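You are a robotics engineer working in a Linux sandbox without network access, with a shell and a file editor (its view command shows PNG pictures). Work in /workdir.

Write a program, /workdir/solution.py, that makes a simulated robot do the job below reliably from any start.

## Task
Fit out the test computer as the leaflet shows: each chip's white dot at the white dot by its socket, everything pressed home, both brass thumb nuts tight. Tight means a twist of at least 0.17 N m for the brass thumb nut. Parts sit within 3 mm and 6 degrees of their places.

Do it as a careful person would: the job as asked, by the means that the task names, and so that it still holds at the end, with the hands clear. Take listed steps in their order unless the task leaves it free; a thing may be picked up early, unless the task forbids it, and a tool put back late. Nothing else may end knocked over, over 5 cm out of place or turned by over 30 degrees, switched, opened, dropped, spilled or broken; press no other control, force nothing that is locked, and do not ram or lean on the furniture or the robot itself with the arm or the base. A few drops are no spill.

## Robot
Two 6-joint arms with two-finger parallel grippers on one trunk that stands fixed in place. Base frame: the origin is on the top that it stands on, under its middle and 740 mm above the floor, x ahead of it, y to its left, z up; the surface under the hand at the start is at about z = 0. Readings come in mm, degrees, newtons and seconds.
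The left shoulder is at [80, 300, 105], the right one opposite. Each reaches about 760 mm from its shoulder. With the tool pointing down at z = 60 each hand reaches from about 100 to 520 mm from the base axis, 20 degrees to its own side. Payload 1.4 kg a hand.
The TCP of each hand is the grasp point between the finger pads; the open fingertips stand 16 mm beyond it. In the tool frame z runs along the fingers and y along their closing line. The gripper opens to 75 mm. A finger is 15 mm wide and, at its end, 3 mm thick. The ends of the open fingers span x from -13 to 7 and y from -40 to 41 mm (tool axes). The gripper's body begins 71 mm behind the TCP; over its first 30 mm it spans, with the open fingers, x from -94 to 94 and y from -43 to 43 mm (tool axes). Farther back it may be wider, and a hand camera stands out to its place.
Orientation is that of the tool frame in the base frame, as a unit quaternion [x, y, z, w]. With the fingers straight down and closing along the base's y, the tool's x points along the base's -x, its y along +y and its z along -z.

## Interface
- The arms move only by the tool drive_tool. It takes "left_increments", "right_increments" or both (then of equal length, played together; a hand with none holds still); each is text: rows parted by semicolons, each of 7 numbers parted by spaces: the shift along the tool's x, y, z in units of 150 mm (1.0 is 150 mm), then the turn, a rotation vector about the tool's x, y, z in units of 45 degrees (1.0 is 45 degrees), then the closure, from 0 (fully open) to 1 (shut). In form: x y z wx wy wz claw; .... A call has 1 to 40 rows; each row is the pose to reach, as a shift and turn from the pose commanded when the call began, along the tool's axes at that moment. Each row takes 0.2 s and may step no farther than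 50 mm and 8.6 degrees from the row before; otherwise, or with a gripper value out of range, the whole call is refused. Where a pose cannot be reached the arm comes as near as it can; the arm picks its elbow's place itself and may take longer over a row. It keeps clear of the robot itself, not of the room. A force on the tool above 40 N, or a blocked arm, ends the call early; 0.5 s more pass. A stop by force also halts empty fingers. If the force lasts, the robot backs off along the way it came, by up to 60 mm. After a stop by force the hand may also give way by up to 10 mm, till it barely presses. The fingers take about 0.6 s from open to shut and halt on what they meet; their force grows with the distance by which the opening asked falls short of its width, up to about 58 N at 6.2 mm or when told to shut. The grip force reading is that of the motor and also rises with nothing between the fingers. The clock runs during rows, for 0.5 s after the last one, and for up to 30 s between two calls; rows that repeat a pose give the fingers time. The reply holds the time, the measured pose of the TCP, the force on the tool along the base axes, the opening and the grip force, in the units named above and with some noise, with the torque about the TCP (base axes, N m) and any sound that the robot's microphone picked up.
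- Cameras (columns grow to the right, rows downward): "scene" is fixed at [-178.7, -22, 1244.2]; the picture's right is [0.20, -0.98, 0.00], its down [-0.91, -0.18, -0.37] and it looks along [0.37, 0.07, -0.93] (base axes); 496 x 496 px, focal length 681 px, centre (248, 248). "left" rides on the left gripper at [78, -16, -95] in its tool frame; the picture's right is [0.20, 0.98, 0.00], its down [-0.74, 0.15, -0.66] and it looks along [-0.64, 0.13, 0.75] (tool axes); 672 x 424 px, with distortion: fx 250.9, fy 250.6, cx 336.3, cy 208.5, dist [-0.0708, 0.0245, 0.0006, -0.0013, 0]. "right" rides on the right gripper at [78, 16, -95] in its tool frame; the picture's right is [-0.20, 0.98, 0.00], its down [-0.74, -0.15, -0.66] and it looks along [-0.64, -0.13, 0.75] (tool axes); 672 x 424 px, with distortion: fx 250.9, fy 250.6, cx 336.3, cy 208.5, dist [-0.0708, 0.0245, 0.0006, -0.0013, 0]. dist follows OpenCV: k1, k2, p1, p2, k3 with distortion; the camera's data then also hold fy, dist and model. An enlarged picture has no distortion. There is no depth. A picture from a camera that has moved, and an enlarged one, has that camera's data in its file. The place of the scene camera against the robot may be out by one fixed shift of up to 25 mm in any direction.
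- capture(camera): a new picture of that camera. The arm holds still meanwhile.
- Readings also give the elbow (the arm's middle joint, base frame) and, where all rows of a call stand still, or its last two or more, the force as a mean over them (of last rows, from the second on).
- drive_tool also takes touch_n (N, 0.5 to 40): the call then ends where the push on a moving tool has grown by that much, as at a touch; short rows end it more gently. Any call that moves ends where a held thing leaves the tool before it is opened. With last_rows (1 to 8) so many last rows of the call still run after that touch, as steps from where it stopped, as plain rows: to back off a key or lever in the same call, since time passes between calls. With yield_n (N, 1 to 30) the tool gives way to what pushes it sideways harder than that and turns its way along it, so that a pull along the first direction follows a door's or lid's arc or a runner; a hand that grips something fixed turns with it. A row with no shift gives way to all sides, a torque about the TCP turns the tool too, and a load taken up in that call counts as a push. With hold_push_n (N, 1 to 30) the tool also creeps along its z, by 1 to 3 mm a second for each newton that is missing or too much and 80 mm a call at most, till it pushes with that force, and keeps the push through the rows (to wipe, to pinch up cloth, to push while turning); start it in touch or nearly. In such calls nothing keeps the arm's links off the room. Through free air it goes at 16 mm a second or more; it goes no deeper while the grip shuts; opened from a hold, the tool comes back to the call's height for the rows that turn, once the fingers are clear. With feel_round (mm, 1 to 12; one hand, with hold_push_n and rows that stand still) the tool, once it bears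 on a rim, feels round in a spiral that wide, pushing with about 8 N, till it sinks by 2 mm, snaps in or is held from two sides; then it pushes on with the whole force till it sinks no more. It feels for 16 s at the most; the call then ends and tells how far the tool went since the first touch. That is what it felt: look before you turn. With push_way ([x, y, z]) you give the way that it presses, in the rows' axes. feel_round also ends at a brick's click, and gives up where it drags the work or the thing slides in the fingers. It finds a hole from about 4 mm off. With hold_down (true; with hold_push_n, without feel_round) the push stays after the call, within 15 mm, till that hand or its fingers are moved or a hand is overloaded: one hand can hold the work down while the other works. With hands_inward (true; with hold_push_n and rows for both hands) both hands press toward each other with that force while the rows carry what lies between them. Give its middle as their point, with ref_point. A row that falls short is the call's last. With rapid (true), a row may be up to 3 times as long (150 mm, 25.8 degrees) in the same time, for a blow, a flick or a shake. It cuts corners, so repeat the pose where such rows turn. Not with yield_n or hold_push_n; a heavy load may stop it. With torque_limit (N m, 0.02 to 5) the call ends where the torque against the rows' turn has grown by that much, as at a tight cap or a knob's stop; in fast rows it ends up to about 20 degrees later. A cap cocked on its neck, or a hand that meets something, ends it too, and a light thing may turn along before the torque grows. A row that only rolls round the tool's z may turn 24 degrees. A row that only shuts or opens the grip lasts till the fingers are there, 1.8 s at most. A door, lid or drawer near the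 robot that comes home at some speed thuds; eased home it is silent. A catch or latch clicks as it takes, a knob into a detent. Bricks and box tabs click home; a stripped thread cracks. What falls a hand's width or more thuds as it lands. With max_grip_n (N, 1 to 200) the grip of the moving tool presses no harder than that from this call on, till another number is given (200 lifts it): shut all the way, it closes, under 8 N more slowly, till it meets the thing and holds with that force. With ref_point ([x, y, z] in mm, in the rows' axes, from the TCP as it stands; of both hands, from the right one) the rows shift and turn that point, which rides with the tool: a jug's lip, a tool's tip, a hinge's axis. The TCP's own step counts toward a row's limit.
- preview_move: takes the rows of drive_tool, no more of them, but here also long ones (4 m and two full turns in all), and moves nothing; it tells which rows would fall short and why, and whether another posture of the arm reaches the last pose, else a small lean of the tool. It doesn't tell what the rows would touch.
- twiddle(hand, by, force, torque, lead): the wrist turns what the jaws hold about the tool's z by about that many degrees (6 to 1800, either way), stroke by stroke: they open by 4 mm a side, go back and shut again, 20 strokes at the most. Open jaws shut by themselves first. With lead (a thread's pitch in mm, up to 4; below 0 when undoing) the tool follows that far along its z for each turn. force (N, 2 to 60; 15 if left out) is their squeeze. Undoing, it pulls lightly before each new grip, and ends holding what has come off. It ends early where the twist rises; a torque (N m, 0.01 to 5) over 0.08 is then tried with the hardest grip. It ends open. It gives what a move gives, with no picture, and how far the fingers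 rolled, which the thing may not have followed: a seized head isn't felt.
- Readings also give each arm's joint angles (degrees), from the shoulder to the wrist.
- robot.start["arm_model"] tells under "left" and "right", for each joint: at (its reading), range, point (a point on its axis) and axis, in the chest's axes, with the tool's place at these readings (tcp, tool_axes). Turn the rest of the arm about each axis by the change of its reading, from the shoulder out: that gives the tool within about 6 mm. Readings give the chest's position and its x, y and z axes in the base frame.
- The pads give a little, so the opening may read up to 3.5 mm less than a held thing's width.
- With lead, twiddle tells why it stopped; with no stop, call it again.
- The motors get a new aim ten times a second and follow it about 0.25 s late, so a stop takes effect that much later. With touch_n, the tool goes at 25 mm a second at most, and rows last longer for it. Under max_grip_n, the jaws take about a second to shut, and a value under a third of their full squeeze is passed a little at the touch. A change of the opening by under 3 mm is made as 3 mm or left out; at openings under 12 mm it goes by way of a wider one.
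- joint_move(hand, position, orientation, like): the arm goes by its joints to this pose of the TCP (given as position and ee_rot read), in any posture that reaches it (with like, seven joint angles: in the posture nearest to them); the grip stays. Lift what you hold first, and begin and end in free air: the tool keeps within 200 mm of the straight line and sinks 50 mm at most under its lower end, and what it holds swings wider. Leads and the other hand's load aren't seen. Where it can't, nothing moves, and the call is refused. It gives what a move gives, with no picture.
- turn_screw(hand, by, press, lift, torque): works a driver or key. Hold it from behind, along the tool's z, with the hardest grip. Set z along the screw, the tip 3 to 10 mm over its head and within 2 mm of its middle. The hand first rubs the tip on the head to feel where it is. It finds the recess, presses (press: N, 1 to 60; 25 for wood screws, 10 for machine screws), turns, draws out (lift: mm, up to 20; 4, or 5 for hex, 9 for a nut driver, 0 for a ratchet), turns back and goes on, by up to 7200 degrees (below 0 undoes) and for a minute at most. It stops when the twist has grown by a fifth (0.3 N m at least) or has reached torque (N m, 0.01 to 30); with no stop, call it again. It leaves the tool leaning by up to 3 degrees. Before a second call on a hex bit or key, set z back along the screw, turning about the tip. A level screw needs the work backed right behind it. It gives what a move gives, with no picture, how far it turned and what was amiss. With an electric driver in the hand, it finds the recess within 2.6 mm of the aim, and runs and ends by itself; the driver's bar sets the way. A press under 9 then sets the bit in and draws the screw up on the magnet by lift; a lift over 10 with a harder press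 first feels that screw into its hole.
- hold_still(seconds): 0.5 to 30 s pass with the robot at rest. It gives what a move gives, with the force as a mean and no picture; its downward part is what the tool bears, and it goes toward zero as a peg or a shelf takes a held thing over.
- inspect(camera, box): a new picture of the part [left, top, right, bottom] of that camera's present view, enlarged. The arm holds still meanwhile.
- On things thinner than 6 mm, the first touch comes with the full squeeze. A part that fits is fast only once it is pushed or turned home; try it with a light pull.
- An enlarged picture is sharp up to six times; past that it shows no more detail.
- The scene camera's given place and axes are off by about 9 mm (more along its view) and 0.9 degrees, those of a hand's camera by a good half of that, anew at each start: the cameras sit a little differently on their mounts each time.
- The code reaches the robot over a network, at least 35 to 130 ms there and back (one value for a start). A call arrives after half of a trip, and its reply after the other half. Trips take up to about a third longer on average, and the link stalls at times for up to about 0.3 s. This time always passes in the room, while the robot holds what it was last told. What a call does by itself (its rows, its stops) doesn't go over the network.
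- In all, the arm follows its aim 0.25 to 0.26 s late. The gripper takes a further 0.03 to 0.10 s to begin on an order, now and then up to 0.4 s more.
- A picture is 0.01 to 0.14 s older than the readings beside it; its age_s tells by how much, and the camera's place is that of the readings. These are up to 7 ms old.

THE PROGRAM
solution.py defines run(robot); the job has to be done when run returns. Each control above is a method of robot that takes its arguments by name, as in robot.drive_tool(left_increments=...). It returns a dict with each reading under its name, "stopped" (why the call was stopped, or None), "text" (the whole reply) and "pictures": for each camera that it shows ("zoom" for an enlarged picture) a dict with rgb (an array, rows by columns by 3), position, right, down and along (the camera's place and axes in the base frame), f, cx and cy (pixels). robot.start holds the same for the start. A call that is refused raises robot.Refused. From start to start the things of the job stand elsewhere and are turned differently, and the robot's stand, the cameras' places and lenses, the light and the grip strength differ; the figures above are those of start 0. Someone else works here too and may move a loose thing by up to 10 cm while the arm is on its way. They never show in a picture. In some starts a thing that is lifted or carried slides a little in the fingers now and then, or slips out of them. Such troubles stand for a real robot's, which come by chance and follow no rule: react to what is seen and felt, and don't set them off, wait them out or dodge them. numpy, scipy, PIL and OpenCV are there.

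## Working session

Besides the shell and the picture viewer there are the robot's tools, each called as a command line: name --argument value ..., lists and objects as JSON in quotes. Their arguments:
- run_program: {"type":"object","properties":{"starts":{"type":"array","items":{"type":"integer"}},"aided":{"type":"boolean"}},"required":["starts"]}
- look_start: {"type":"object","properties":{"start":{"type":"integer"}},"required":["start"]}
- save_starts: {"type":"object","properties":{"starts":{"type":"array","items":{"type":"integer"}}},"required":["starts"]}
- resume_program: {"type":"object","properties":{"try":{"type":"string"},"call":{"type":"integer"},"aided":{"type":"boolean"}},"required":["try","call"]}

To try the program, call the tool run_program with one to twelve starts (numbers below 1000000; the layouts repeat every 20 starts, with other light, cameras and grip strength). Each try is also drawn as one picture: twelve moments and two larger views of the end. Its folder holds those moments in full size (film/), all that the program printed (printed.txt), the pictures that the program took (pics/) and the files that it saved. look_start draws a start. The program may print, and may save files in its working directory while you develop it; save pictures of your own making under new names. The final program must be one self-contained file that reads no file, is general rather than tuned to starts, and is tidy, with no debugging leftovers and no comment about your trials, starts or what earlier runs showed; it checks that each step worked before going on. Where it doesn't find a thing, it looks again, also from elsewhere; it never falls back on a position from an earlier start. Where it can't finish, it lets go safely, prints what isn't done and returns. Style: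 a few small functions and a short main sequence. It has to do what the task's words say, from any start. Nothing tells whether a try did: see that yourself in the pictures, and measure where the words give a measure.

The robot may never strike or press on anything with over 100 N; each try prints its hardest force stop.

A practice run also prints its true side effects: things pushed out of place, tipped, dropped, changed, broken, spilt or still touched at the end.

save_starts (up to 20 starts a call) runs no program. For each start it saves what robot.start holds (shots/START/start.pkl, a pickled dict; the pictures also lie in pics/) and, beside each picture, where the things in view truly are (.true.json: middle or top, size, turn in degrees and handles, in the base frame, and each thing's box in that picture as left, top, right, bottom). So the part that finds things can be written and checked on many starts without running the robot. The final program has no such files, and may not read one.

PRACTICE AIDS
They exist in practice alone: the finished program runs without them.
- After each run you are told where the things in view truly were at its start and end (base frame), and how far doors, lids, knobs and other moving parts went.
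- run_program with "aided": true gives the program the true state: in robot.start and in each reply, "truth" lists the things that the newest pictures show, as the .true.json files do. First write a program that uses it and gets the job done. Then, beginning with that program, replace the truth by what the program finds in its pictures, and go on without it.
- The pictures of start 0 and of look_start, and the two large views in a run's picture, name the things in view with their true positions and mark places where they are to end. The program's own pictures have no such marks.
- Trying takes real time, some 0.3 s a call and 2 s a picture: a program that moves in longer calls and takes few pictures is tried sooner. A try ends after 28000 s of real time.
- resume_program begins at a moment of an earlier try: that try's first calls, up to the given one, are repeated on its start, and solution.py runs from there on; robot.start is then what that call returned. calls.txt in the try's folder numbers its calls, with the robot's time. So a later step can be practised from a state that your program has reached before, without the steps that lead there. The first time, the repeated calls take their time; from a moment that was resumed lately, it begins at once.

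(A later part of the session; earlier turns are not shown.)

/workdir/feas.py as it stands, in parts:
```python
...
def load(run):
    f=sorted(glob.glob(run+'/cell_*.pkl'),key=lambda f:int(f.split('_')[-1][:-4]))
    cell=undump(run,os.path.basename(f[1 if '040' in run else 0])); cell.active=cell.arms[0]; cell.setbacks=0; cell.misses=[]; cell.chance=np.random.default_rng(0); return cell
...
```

```bash
cd /workdir; grep -nE "score fuse|FOUND fuse|CONFIRMED fuse|DROPPED fuse|MOVE fuse|dragged|TROUBLE" runs/075_start112/log.txt | cut -c1-230 | head -50; cat old/sol_full.py | head -60
```

```text
95:  80    158 score fuse [np.float64(0.51), np.float64(0.59)] [308.49 347.65   0.76   0.37  -0.03 103.35]
96:  80    158 FOUND fuse loose [309.29 348.55  -0.24   0.37  -0.03 103.35]
146:  84    165 score fuse [np.float64(0.68), np.float64(0.41)] [308.83 348.51  -2.17   0.58   0.07 103.69]
147:  84    165 CONFIRMED fuse True [309.18 347.83  -0.17   0.58   0.07 103.69]
155:  86    165 score fuse [np.float64(0.89), np.float64(0.74)] [ 409.54  257.51    7.48    0.52    6.66 -133.34]
156:  86    165 FOUND fuse loose [ 409.6   257.55    6.98    0.52    6.66 -133.34]
167:  91    176 score fuse [np.float64(0.79), np.float64(0.66)] [ 407.7   258.69   11.01   -4.03    5.42 -133.46]
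168:  91    176 CONFIRMED fuse False [ 407.7   258.69   11.01   -4.03    5.42 -133.46]
371: 279    528 MOVE fuse left True grip 9.092861429366097 [309.18 347.83  -0.17   0.58   0.07 103.69] [ -64.84 -295.77] tilt 14.999999999999996 [-2.5   0.   17.05]
458: 342    634 MOVE fuse left True grip 9.409255585290676 [ 407.21  261.78   11.01   -4.03    5.43 -133.61] [-163.7  -251.72] tilt -1.4033418597069752e-14 [-1.   0.  16.3]
462: 354    655 TROUBLE Trouble('the fingers do not get round the fuse')
463: 357    660 MOVE fuse left False DRAG 4.964855581718998 [ 407.69  259.47   11.01   -4.05    5.4  -133.02] [65.78 23.94] tilt -1.3539280839911858 [ 9.51 -0.97 20.6 ]
465: 360    670 TROUBLE Lost('the fuse is not where it was')
472: 367    678 score fuse [np.float64(0.89), np.float64(0.74)] [ 410.6   257.57    6.44    2.62   -1.26 -134.81]
473: 367    678 FOUND fuse loose [ 410.6   257.57    6.44    2.62   -1.26 -134.81]
479: 371    681 score fuse [np.float64(0.46), np.float64(0.81)] [399.95 251.14   1.96   4.78  -7.27  45.29]
480: 371    681 CONFIRMED fuse False [399.95 251.14   1.96   4.78  -7.27  45.29]
481: 371    681 MOVE fuse left False DRAG 4.938630992456193 [399.95 251.14   1.96   4.78  -7.27  45.29] [65.78 23.94] tilt 7.044176105206291 [11.31  1.14 20.35]
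484: 381    706 dragged [-13.54  -1.02 -10.28   0.31   3.37  -0.54] [-2.2 -1.1 -0.2] [([397.0, 259.0, 9.0], [6.0, 11.0], 136.0, 90), ([239.0, 56.0, 26.0], [17.0, 36.0], 90.0, 0)]
491: 386    716 score fuse [np.float64(0.91), np.float64(0.72)] [ 413.22  258.21    7.69   10.6     3.59 -135.43]
492: 386    716 FOUND fuse loose [ 413.22  258.21    7.69   10.6     3.59 -135.43]
498: 390    720 score fuse [0.0, np.float64(0.72)] [403.86 251.12   2.9    1.02 -10.41  46.31]
499: 390    720 CONFIRMED fuse False [403.86 251.12   2.9    1.02 -10.41  46.31]
500: 390    720 MOVE fuse left False DRAG 4.9379146348307845 [403.86 251.12   2.9    1.02 -10.41  46.31] [53.62 45.  ] tilt 4.9371892666839825 [11.7  -0.16 20.31]
503: 399    742 dragged [-6.02  1.31 -7.8   0.49  1.75  0.05] [ 1.3 -0.8  0.5] [([401.0, 263.0, 9.0], [6.0, 11.0], 137.0, 90), ([239.0, 56.0, 26.0], [17.0, 36.0], 90.0, 0)]
510: 404    753 score fuse [np.float64(0.93), np.float64(0.69)] [ 417.12  260.16    7.85   -0.4   -14.93 -136.62]
511: 404    753 FOUND fuse loose [ 417.23  260.22    7.1    -0.4   -14.93 -136.62]
517: 408    756 score fuse [np.float64(0.66), np.float64(0.79)] [408.19 254.09   2.4   -9.81 -11.74  51.53]
518: 408    756 CONFIRMED fuse False [408.19 254.09   2.4   -9.81 -11.74  51.53]
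519: 408    756 MOVE fuse left False DRAG 4.946456635545128 [408.19 254.09   2.4   -9.81 -11.74  51.53] [53.62 45.  ] tilt -3.6283747865661202 [10.75 -3.11 20.18]
522: 417    779 dragged [-9.3  -0.8  -8.77  0.02  2.56  0.2 ] [-3.7  0.2  0. ] [([403.0, 264.0, 9.0], [6.0, 11.0], 136.0, 90), ([239.0, 56.0, 26.0], [17.0, 36.0], 90.0, 0)]
529: 422    789 score fuse [np.float64(0.97), np.float64(0.73)] [ 418.1   262.37    8.63   -4.45    2.36 -134.86]
530: 422    789 FOUND fuse loose [ 418.5   262.61    5.88   -4.45    2.36 -134.86]
536: 426    792 score fuse [np.float64(0.3), np.float64(0.78)] [408.46 255.72   1.63   4.66  -5.22  43.79]
537: 426    792 CONFIRMED fuse False [408.46 255.72   1.63   4.66  -5.22  43.79]
538: 426    792 MOVE fuse left False DRAG 4.938391549970565 [408.46 255.72   1.63   4.66  -5.22  43.79] [53.62 45.  ] tilt 6.124706648683093 [10.76  1.36 20.43]
541: 434    813 dragged [-9.16 -0.18 -8.81  0.28  2.6   0.13] [-1.9  0.5  0.7] [([405.0, 267.0, 9.0], [6.0, 11.0], 134.0, 90), ([239.0, 56.0, 26.0], [17.0, 36.0], 90.0, 0)]
548: 439    823 score fuse [np.float64(0.92), np.float64(0.72)] [ 420.69  264.68    5.85    0.29    1.69 -136.77]
549: 439    823 FOUND fuse loose [ 420.65  264.65    6.1     0.29    1.69 -136.77]
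555: 443    826 score fuse [np.float64(0.69), np.float64(0.78)] [414.28 258.01   6.25   4.28  -2.25  43.17]
556: 443    826 CONFIRMED fuse False [414.47 257.82   5.75   4.28  -2.25  43.17]
562: 447    832 score fuse [np.float64(0.8), np.float64(0.93)] [ 421.53  267.15    2.88   -1.03   -2.79 -137.52]
563: 447    832 CONFIRMED fuse False [ 421.53  267.15    2.88   -1.03   -2.79 -137.52]
564: 447    832 MOVE fuse left False DRAG 4.955965916103999 [ 421.53  267.15    2.88   -1.03   -2.79 -137.52] [65.78 23.94] tilt -2.3084623621757223 [ 8.04 -0.25 20.67]
567: 456    851 dragged [-9.43 -0.74 -9.37  0.37  2.55 -0.27] [-2.9  0.2 -0.2] [([412.0, 269.0, 9.0], [6.0, 11.0], 136.0, 90), ([239.0, 56.0, 26.0], [17.0, 36.0], 90.0, 0)]
574: 461    861 score fuse [np.float64(0.91), np.float64(0.73)] [ 427.35  267.24    6.78    0.73    3.45 -134.38]
575: 461    861 FOUND fuse loose [ 427.39  267.26    6.53    0.73    3.45 -134.38]
581: 465    867 score fuse [np.float64(0.91), np.float64(0.85)] [ 427.95  268.39    4.42   -2.47    2.12 -133.99]
582: 465    867 CONFIRMED fuse False [ 426.95  268.49    5.92   -2.47    2.12 -133.99]
588: 469    870 score fuse [np.float64(0.94), np.float64(0.78)] [ 428.22  269.07    2.61   -7.02   -3.43 -135.03]
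import sys; sys.path.insert(0,'/workdir')
from dev import *
RESUME=None
def body(robot):
    if RESUME: cell=resume(robot,*RESUME)
    else: cell=Cell(robot); set_up(cell); checkpoint()
    done=sum(p.home for p in cell.parts)
    try:
        for k,(kind,place) in list(enumerate(SEATS))[done:]:
            log('STEP',k,kind.name); do_step(cell,kind,place); checkpoint(); done=k+1
    except Trouble as e: print('stopped',e); log('STOPPED',e)
    finally: print('steps done',done)
    stand_back(cell)
def run(robot): harness(robot,body)
```

```bash
cd /workdir; sed -n '148,168p;466,481p' runs/075_start112/log.txt | cut -c1-200
```

```text
  84    165 candidate 0.39507446 [473.24  95.55   3.9 ] -1
  85    165    fit#92 fit_loose BAR 0.79 n=655 [ 0.7 -1.3 -0.2  0.2  0.   1.6] 4.7s
  85    165 score clamp bar [np.float64(0.79)] [474.12  94.6   -0.5    0.13   0.12 -69.56]
  85    165 FOUND clamp bar loose [473.97  94.8    0.     0.13   0.12 -69.56]
  85    165 candidate 0.5151075 [408.37 254.86   2.25] 7
  86    165    fit#93 fit_loose LYING_FUSE 0.89 n=91 [-1.2 -0.4  1.7  5.   1.7 -0.1] 0.0s
  86    165    fit#94 fit_loose LYING_FUSE 0.74 n=92 [ 0.3  0.8 -0.   2.  -2.9 -1.1] 0.6s
  86    165 score fuse [np.float64(0.89), np.float64(0.74)] [ 409.54  257.51    7.48    0.52    6.66 -133.34]
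  86    165 FOUND fuse loose [ 409.6   257.55    6.98    0.52    6.66 -133.34]
  86    165 candidate 0.36959538 [309.6  216.81   7.55] 7
  87    165    fit#95 fit_loose CLOCK 0.79 n=183 [-1.1 -0.  -0.3  1.3  1.6  0.1] 1.5s
  87    165    fit#96 fit_loose CLOCK 0.55 n=203 [ 0.4 -0.   0.3  0.8 -5.7  0.2] 0.6s
  87    165 score clock chip [np.float64(0.79), np.float64(0.55)] [310.04 217.7   13.43  -0.25   2.35 -90.34]
  87    165 FOUND clock chip loose [309.77 217.63  11.93  -0.25   2.35 -90.34]
  88    176 LOOKOUT left [ 20   0  90  83  90 -50]
  89    176    fit#97 search BOARD 0.82 n=575 [-0.2  3.9 -3.6  0.5  0.2  0.1] 0.4s
  90    176    fit#98 fit_holder TRAY 0.83 n=367 [ 0.5  0.2  0.4  0.1 -0.1  0.1] 0.4s
  91    176    fit#99 fit_loose LYING_FUSE 0.79 n=129 [-2.4  0.8  4.  -2.3  2.9 -0. ] 0.9s
  91    176    fit#100 fit_loose LYING_FUSE 0.66 n=94 [ 0.9  1.7  1.2  0.7 -2.2  0.6] 0.7s
  91    176 score fuse [np.float64(0.79), np.float64(0.66)] [ 407.7   258.69   11.01   -4.03    5.42 -133.46]
  91    176 CONFIRMED fuse False [ 407.7   258.69   11.01   -4.03    5.42 -133.46]
 364    678 LOOKOUT left [  40    0   90   83  110 -100]
 365    678    fit#233 search BOARD 0.81 n=263 [ 2.2  2.6 -1.2  0.4 -0.3  0. ] 0.1s
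 366    678    fit#234 fit_holder TRAY 0.95 n=189 [-0.1 -3.1 -0.2 -0.   0.1 -0.1] 0.1s
 366    678 candidate 0.5148315 [408.37 254.86   2.25] 7
 367    678    fit#235 fit_loose LYING_FUSE 0.89 n=83 [-0.2 -0.3  0.7 -0.1 -2.3 -1.5] 0.2s
 367    678    fit#236 fit_loose LYING_FUSE 0.74 n=91 [ 0.6  0.9  0.7  1.8 -3.1 -1.3] 0.4s
 367    678 score fuse [np.float64(0.89), np.float64(0.74)] [ 410.6   257.57    6.44    2.62   -1.26 -134.81]
 367    678 FOUND fuse loose [ 410.6   257.57    6.44    2.62   -1.26 -134.81]
 368    681 LOOKOUT left [  20   35   60   83   90 -100]
 369    681    fit#237 search BOARD 0.88 n=249 [-0.1  4.  -2.5  0.4 -0.2 -0.5] 0.1s
 370    681    fit#238 fit_holder TRAY 0.85 n=738 [-2.  -0.2 -0.4  0.2  0.1  0.6] 0.3s
 371    681    fit#239 fit_loose LYING_FUSE 0.46 n=35 [ 0.2 -0.3 -0.6  1.4  1.1  0.3] 0.1s
 371    681    fit#240 fit_loose LYING_FUSE 0.81 n=48 [-0.   1.8 -4.2  7.2 -2.4 -0.2] 0.1s
 371    681 score fuse [np.float64(0.46), np.float64(0.81)] [399.95 251.14   1.96   4.78  -7.27  45.29]
 371    681 CONFIRMED fuse False [399.95 251.14   1.96   4.78  -7.27  45.29]
 371    681 MOVE fuse left False DRAG 4.938630992456193 [399.95 251.14   1.96   4.78  -7.27  45.29] [65.78 23.94] tilt 7.044176105206291 [11.31  1.14 20.35]
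```

```bash
cd /workdir; python -c "from t82 import *; big('075_start112',[93,94,99,100,235,236,239,240],4,4)"
```

```text
(no output)
```

View /workdir/v/a.png

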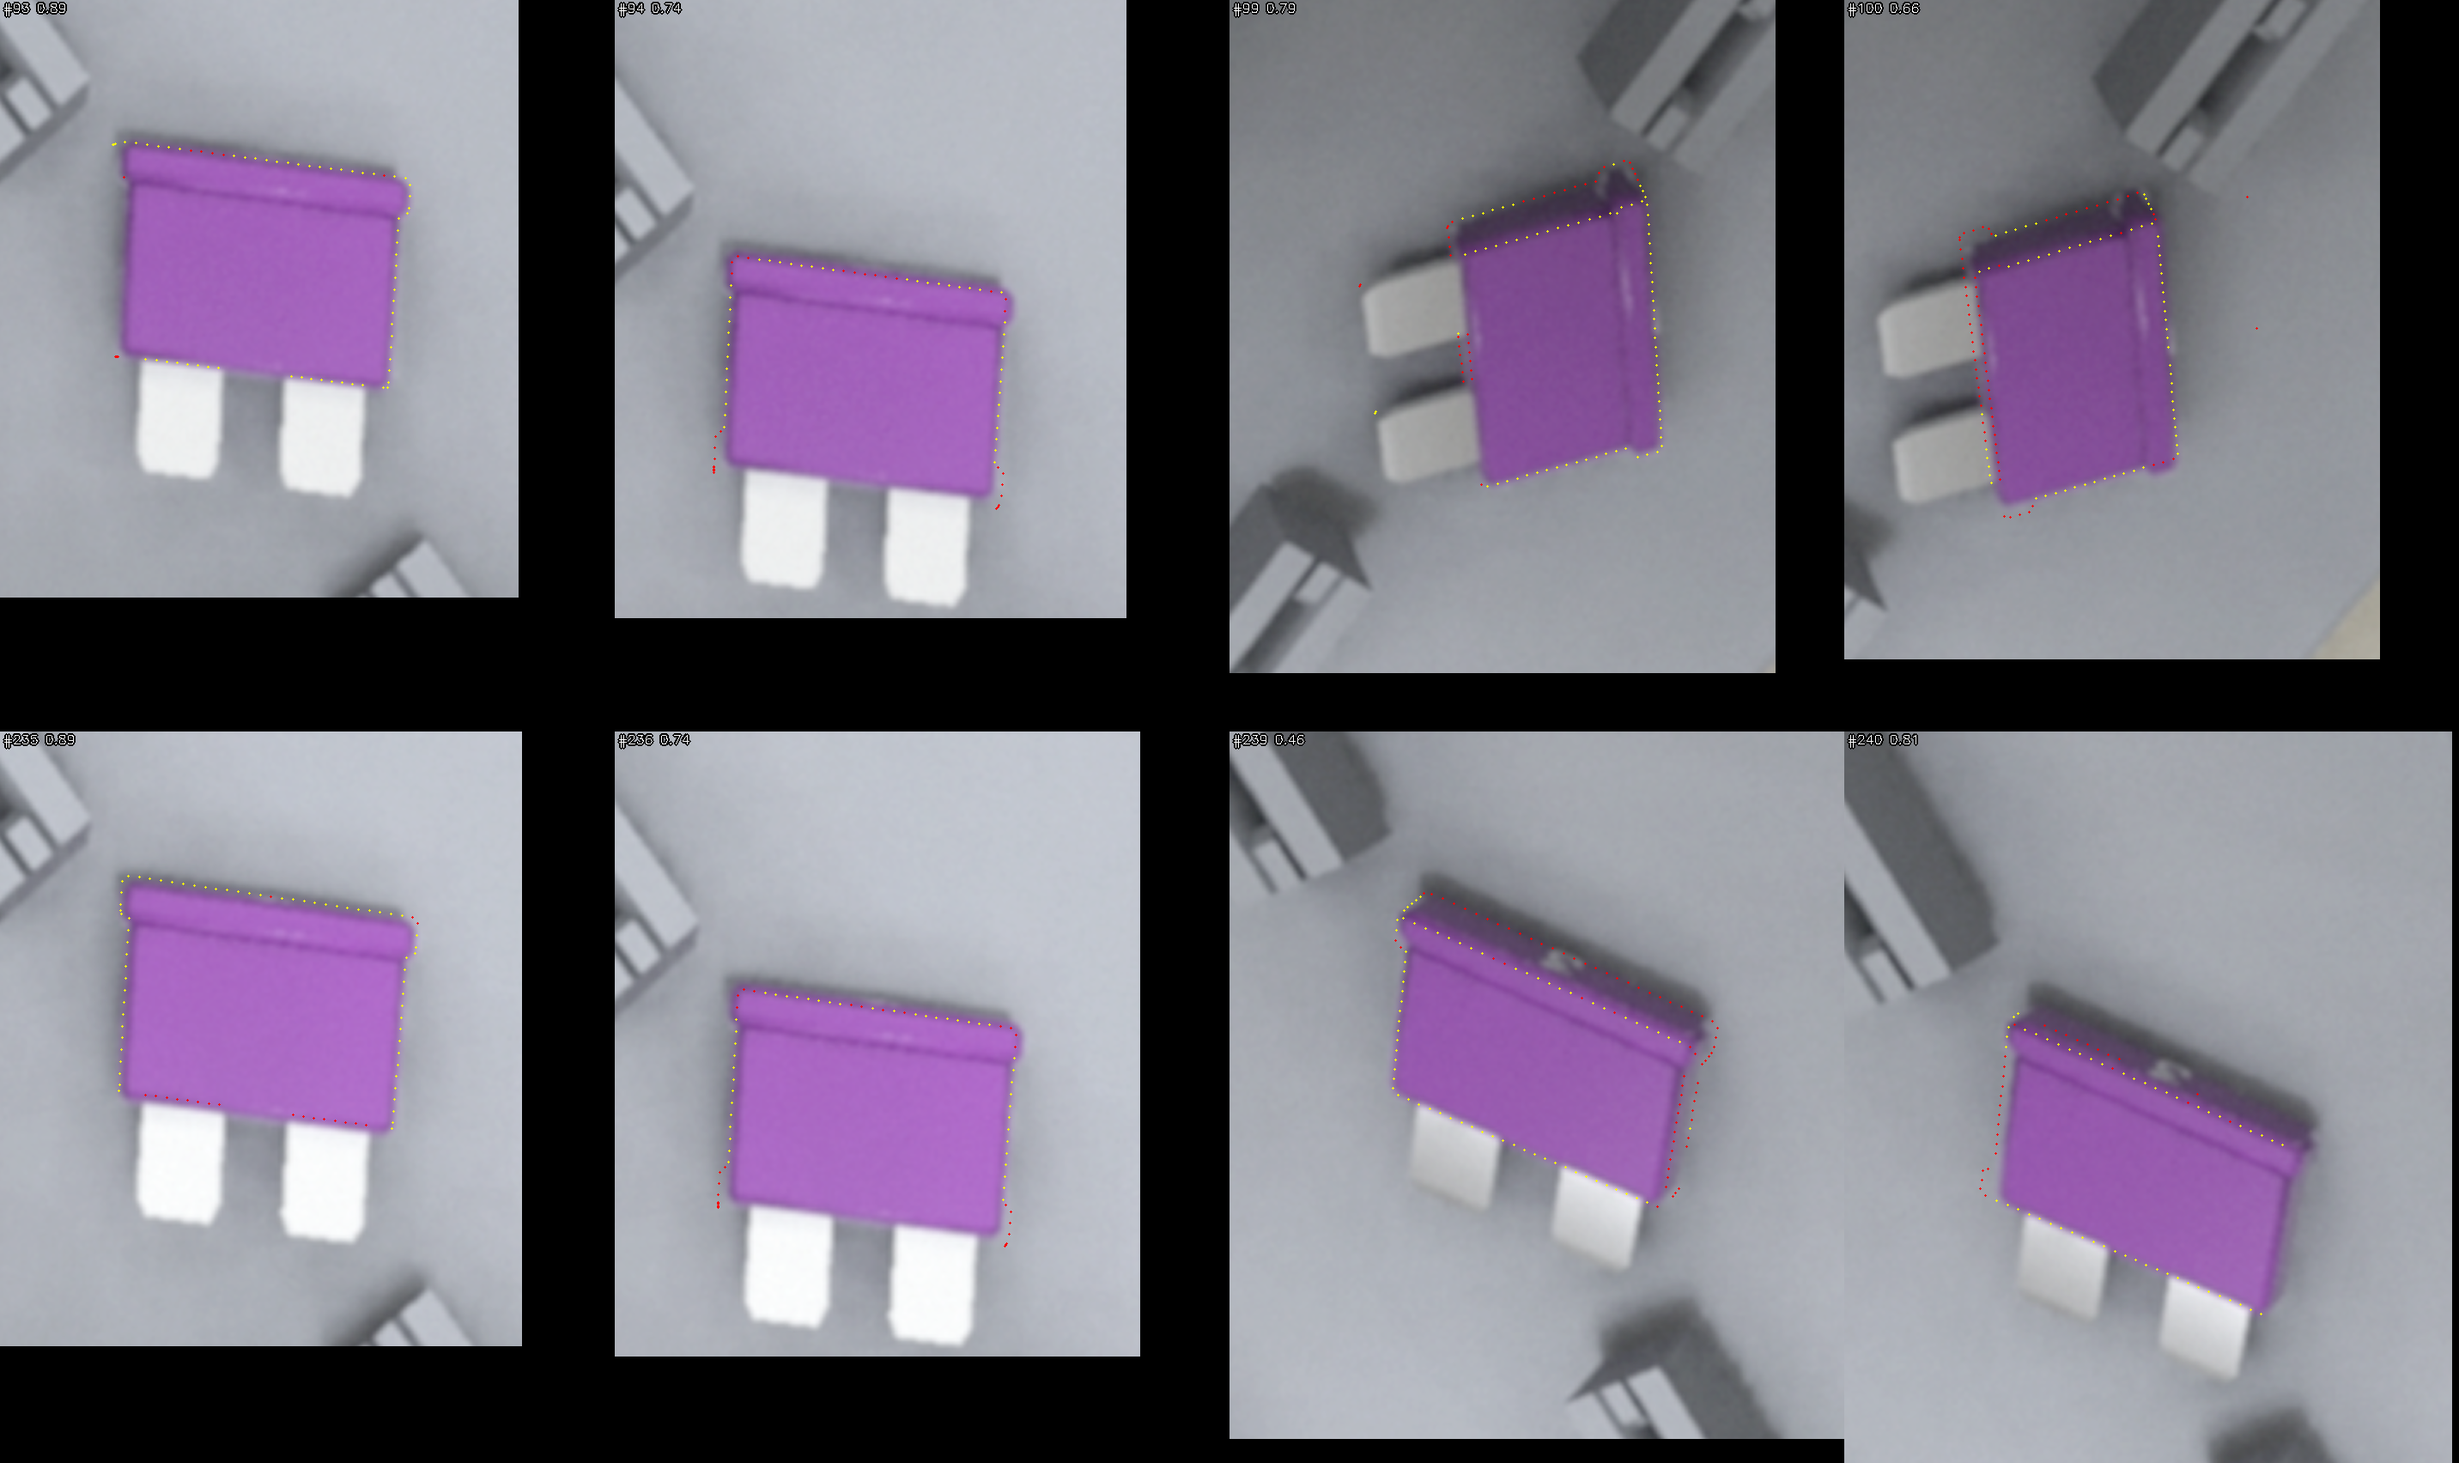

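```bash
cd /workdir; ls runs | grep -c start; for r in runs/0[5-7]*; do [ -f $r/fits.pkl ] && [ -d $r/pics ] && echo -n "$(basename $r):$(ls $r/pics | wc -l) "; done; echo; df -h /workdir | tail -1; ls shots | tr '\n' ' '; python - <<'EOF'
import json,glob
for L in range(20):
    fs=glob.glob(f'/workdir/shots/{L}/pics/000_scene.true.json') or glob.glob(f'/workdir/shots/{L}/**/*scene*.true.json',recursive=True)
    if not fs: continue
    d=json.load(open(fs[0])); d=d if isinstance(d,list) else d.get('things',d)
    print(L,[(t['name'][:10],t['centre'],t['foot_top_z'],t['yaw'],t['tilt']) for t in d if ('fuse' in t['name'] or 'clock' in t['name'] or 'nut' in t['name'] or 'sink' in t['name'] or 'bar' in t['name']) and 'holder' not in t['name'] and t['foot_top_z'][0]>1.5 or t['tilt'] not in (0,90,1,2,89,88,87,91,92,93)])
EOF
```

```text
235
050_start13:34 051_start13:16 052_start13:134 053_start13:100 054_start9:6 055_start0:342 055_start10:300 055_start11:332 055_start15:302 055_start19:260 055_start9:222 056_start0:826 056_start10:802 056_start11:744 056_start15:566 056_start19:278 056_start9:608 057_start9:124 059_start9:48 060_start20:468 060_start21:708 060_start22:354 060_start23:1090 060_start24:490 060_start25:836 060_start26:722 060_start27:222 060_start28:1532 060_start31:1266 061_start27:108 062_start20:616 062_start21:572 062_start22:640 062_start23:594 062_start24:582 062_start25:676 062_start26:576 062_start28:250 063_start22:584 063_start24:626 063_start25:588 063_start28:890 064_start10:754 064_start11:706 064_start12:598 064_start13:746 064_start14:626 064_start15:756 064_start16:1030 064_start17:668 064_start18:640 064_start19:572 064_start28:748 064_start9:736 066_start0:590 066_start1:646 066_start10:1024 066_start11:696 066_start14:600 066_start15:702 066_start16:738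 066_start28:318 066_start3:578 066_start6:658 066_start7:646 066_start9:654 067_start42:8 067_start45:8 067_start47:8 067_start48:8 067_start50:8 067_start52:8 067_start53:8 067_start55:8 067_start57:8 067_start58:8 067_start59:8 067_start64:8 068_start42:26 069_start42:586 069_start45:628 069_start47:626 069_start48:656 069_start50:722 069_start52:618 069_start53:596 069_start55:902 069_start57:596 069_start58:714 069_start59:768 069_start64:634 070_start60:598 070_start61:668 070_start63:632 070_start66:592 070_start69:666 070_start70:664 070_start71:286 070_start74:646 070_start75:604 070_start76:650 070_start78:642 070_start79:604 072_start80:596 072_start81:674 072_start82:600 072_start83:598 072_start84:604 072_start85:678 072_start86:602 072_start87:628 072_start88:650 072_start89:644 072_start90:676 072_start91:630 074_start93:618 075_start104:602 075_start105:680 075_start106:646 075_start107:620 075_start108:634 075_start109:732 075_start110:610 075_start111:628 075_start112:812 075_start113:630 075_start114:782 075_start115:656 
/dev/vda        252G   20G   62G  24% /
0 1 10 11 12 13 14 15 16 17 18 19 2 20 21 22 23 24 25 26 27 28 29 3 30 31 32 33 34 35 36 37 38 39 4 5 6 7 8 9 0 [('clock chip', [338.0, 227.0, 9.0], [0.0, 18.0], 161.0, 23)]
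1 [('clock chip', [271.0, 520.0, 18.0], [12.0, 25.0], -89.0, 0)]
2 [('clock chip', [300.0, 390.0, 18.0], [12.0, 25.0], -83.0, 0)]
3 [('clock chip', [246.0, 531.0, 18.0], [12.0, 25.0], -102.0, 0)]
4 [('clock chip', [279.0, 247.0, 18.0], [12.0, 25.0], -101.0, 0)]
5 [('clock chip', [278.0, 266.0, 18.0], [12.0, 25.0], -97.0, 0)]
6 [('clock chip', [248.0, 222.0, 18.0], [12.0, 25.0], -93.0, 0)]
7 [('clock chip', [312.0, 244.0, 19.0], [13.0, 26.0], 154.0, 0)]
8 [('clock chip', [305.0, 407.0, 12.0], [6.0, 19.0], 106.0, 0)]
9 [('clock chip', [285.0, 221.0, 18.0], [12.0, 25.0], -90.0, 0)]
10 [('clock chip', [168.0, 539.0, 18.0], [12.0, 25.0], -96.0, 0), ('blade fuse', [227.0, 492.0, 4.0], [-2.0, 11.0], -166.0, 68)]
11 [('clock chip', [217.0, 380.0, 18.0], [12.0, 25.0], -83.0, 0)]
12 [('clock chip', [302.0, 223.0, 18.0], [12.0, 25.0], -89.0, 0), ('blade fuse', [395.0, 259.0, 9.0], [6.0, 11.0], 137.0, 90)]
13 [('clock chip', [289.0, 212.0, 18.0], [12.0, 25.0], -86.0, 0)]
14 [('clock chip', [246.0, 465.0, 12.0], [6.0, 19.0], 102.0, 0), ('blade fuse', [352.0, 514.0, 9.0], [6.0, 11.0], -11.0, 90)]
15 [('clock chip', [288.0, 580.0, 18.0], [12.0, 25.0], -106.0, 0), ('blade fuse', [415.0, 595.0, 9.0], [6.0, 11.0], 28.0, 90)]
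16 [('clock chip', [278.0, 206.0, 18.0], [12.0, 25.0], -86.0, 0), ('blade fuse', [482.0, -5.0, 11.0], [8.0, 13.0], 159.0, 90)]
17 [('clock chip', [242.0, 365.0, 18.0], [12.0, 25.0], -93.0, 0)]
18 [('clock chip', [285.0, 521.0, 18.0], [12.0, 25.0], -90.0, 0)]
19 [('clock chip', [118.0, 457.0, 18.0], [12.0, 25.0], -88.0, 0)]
```

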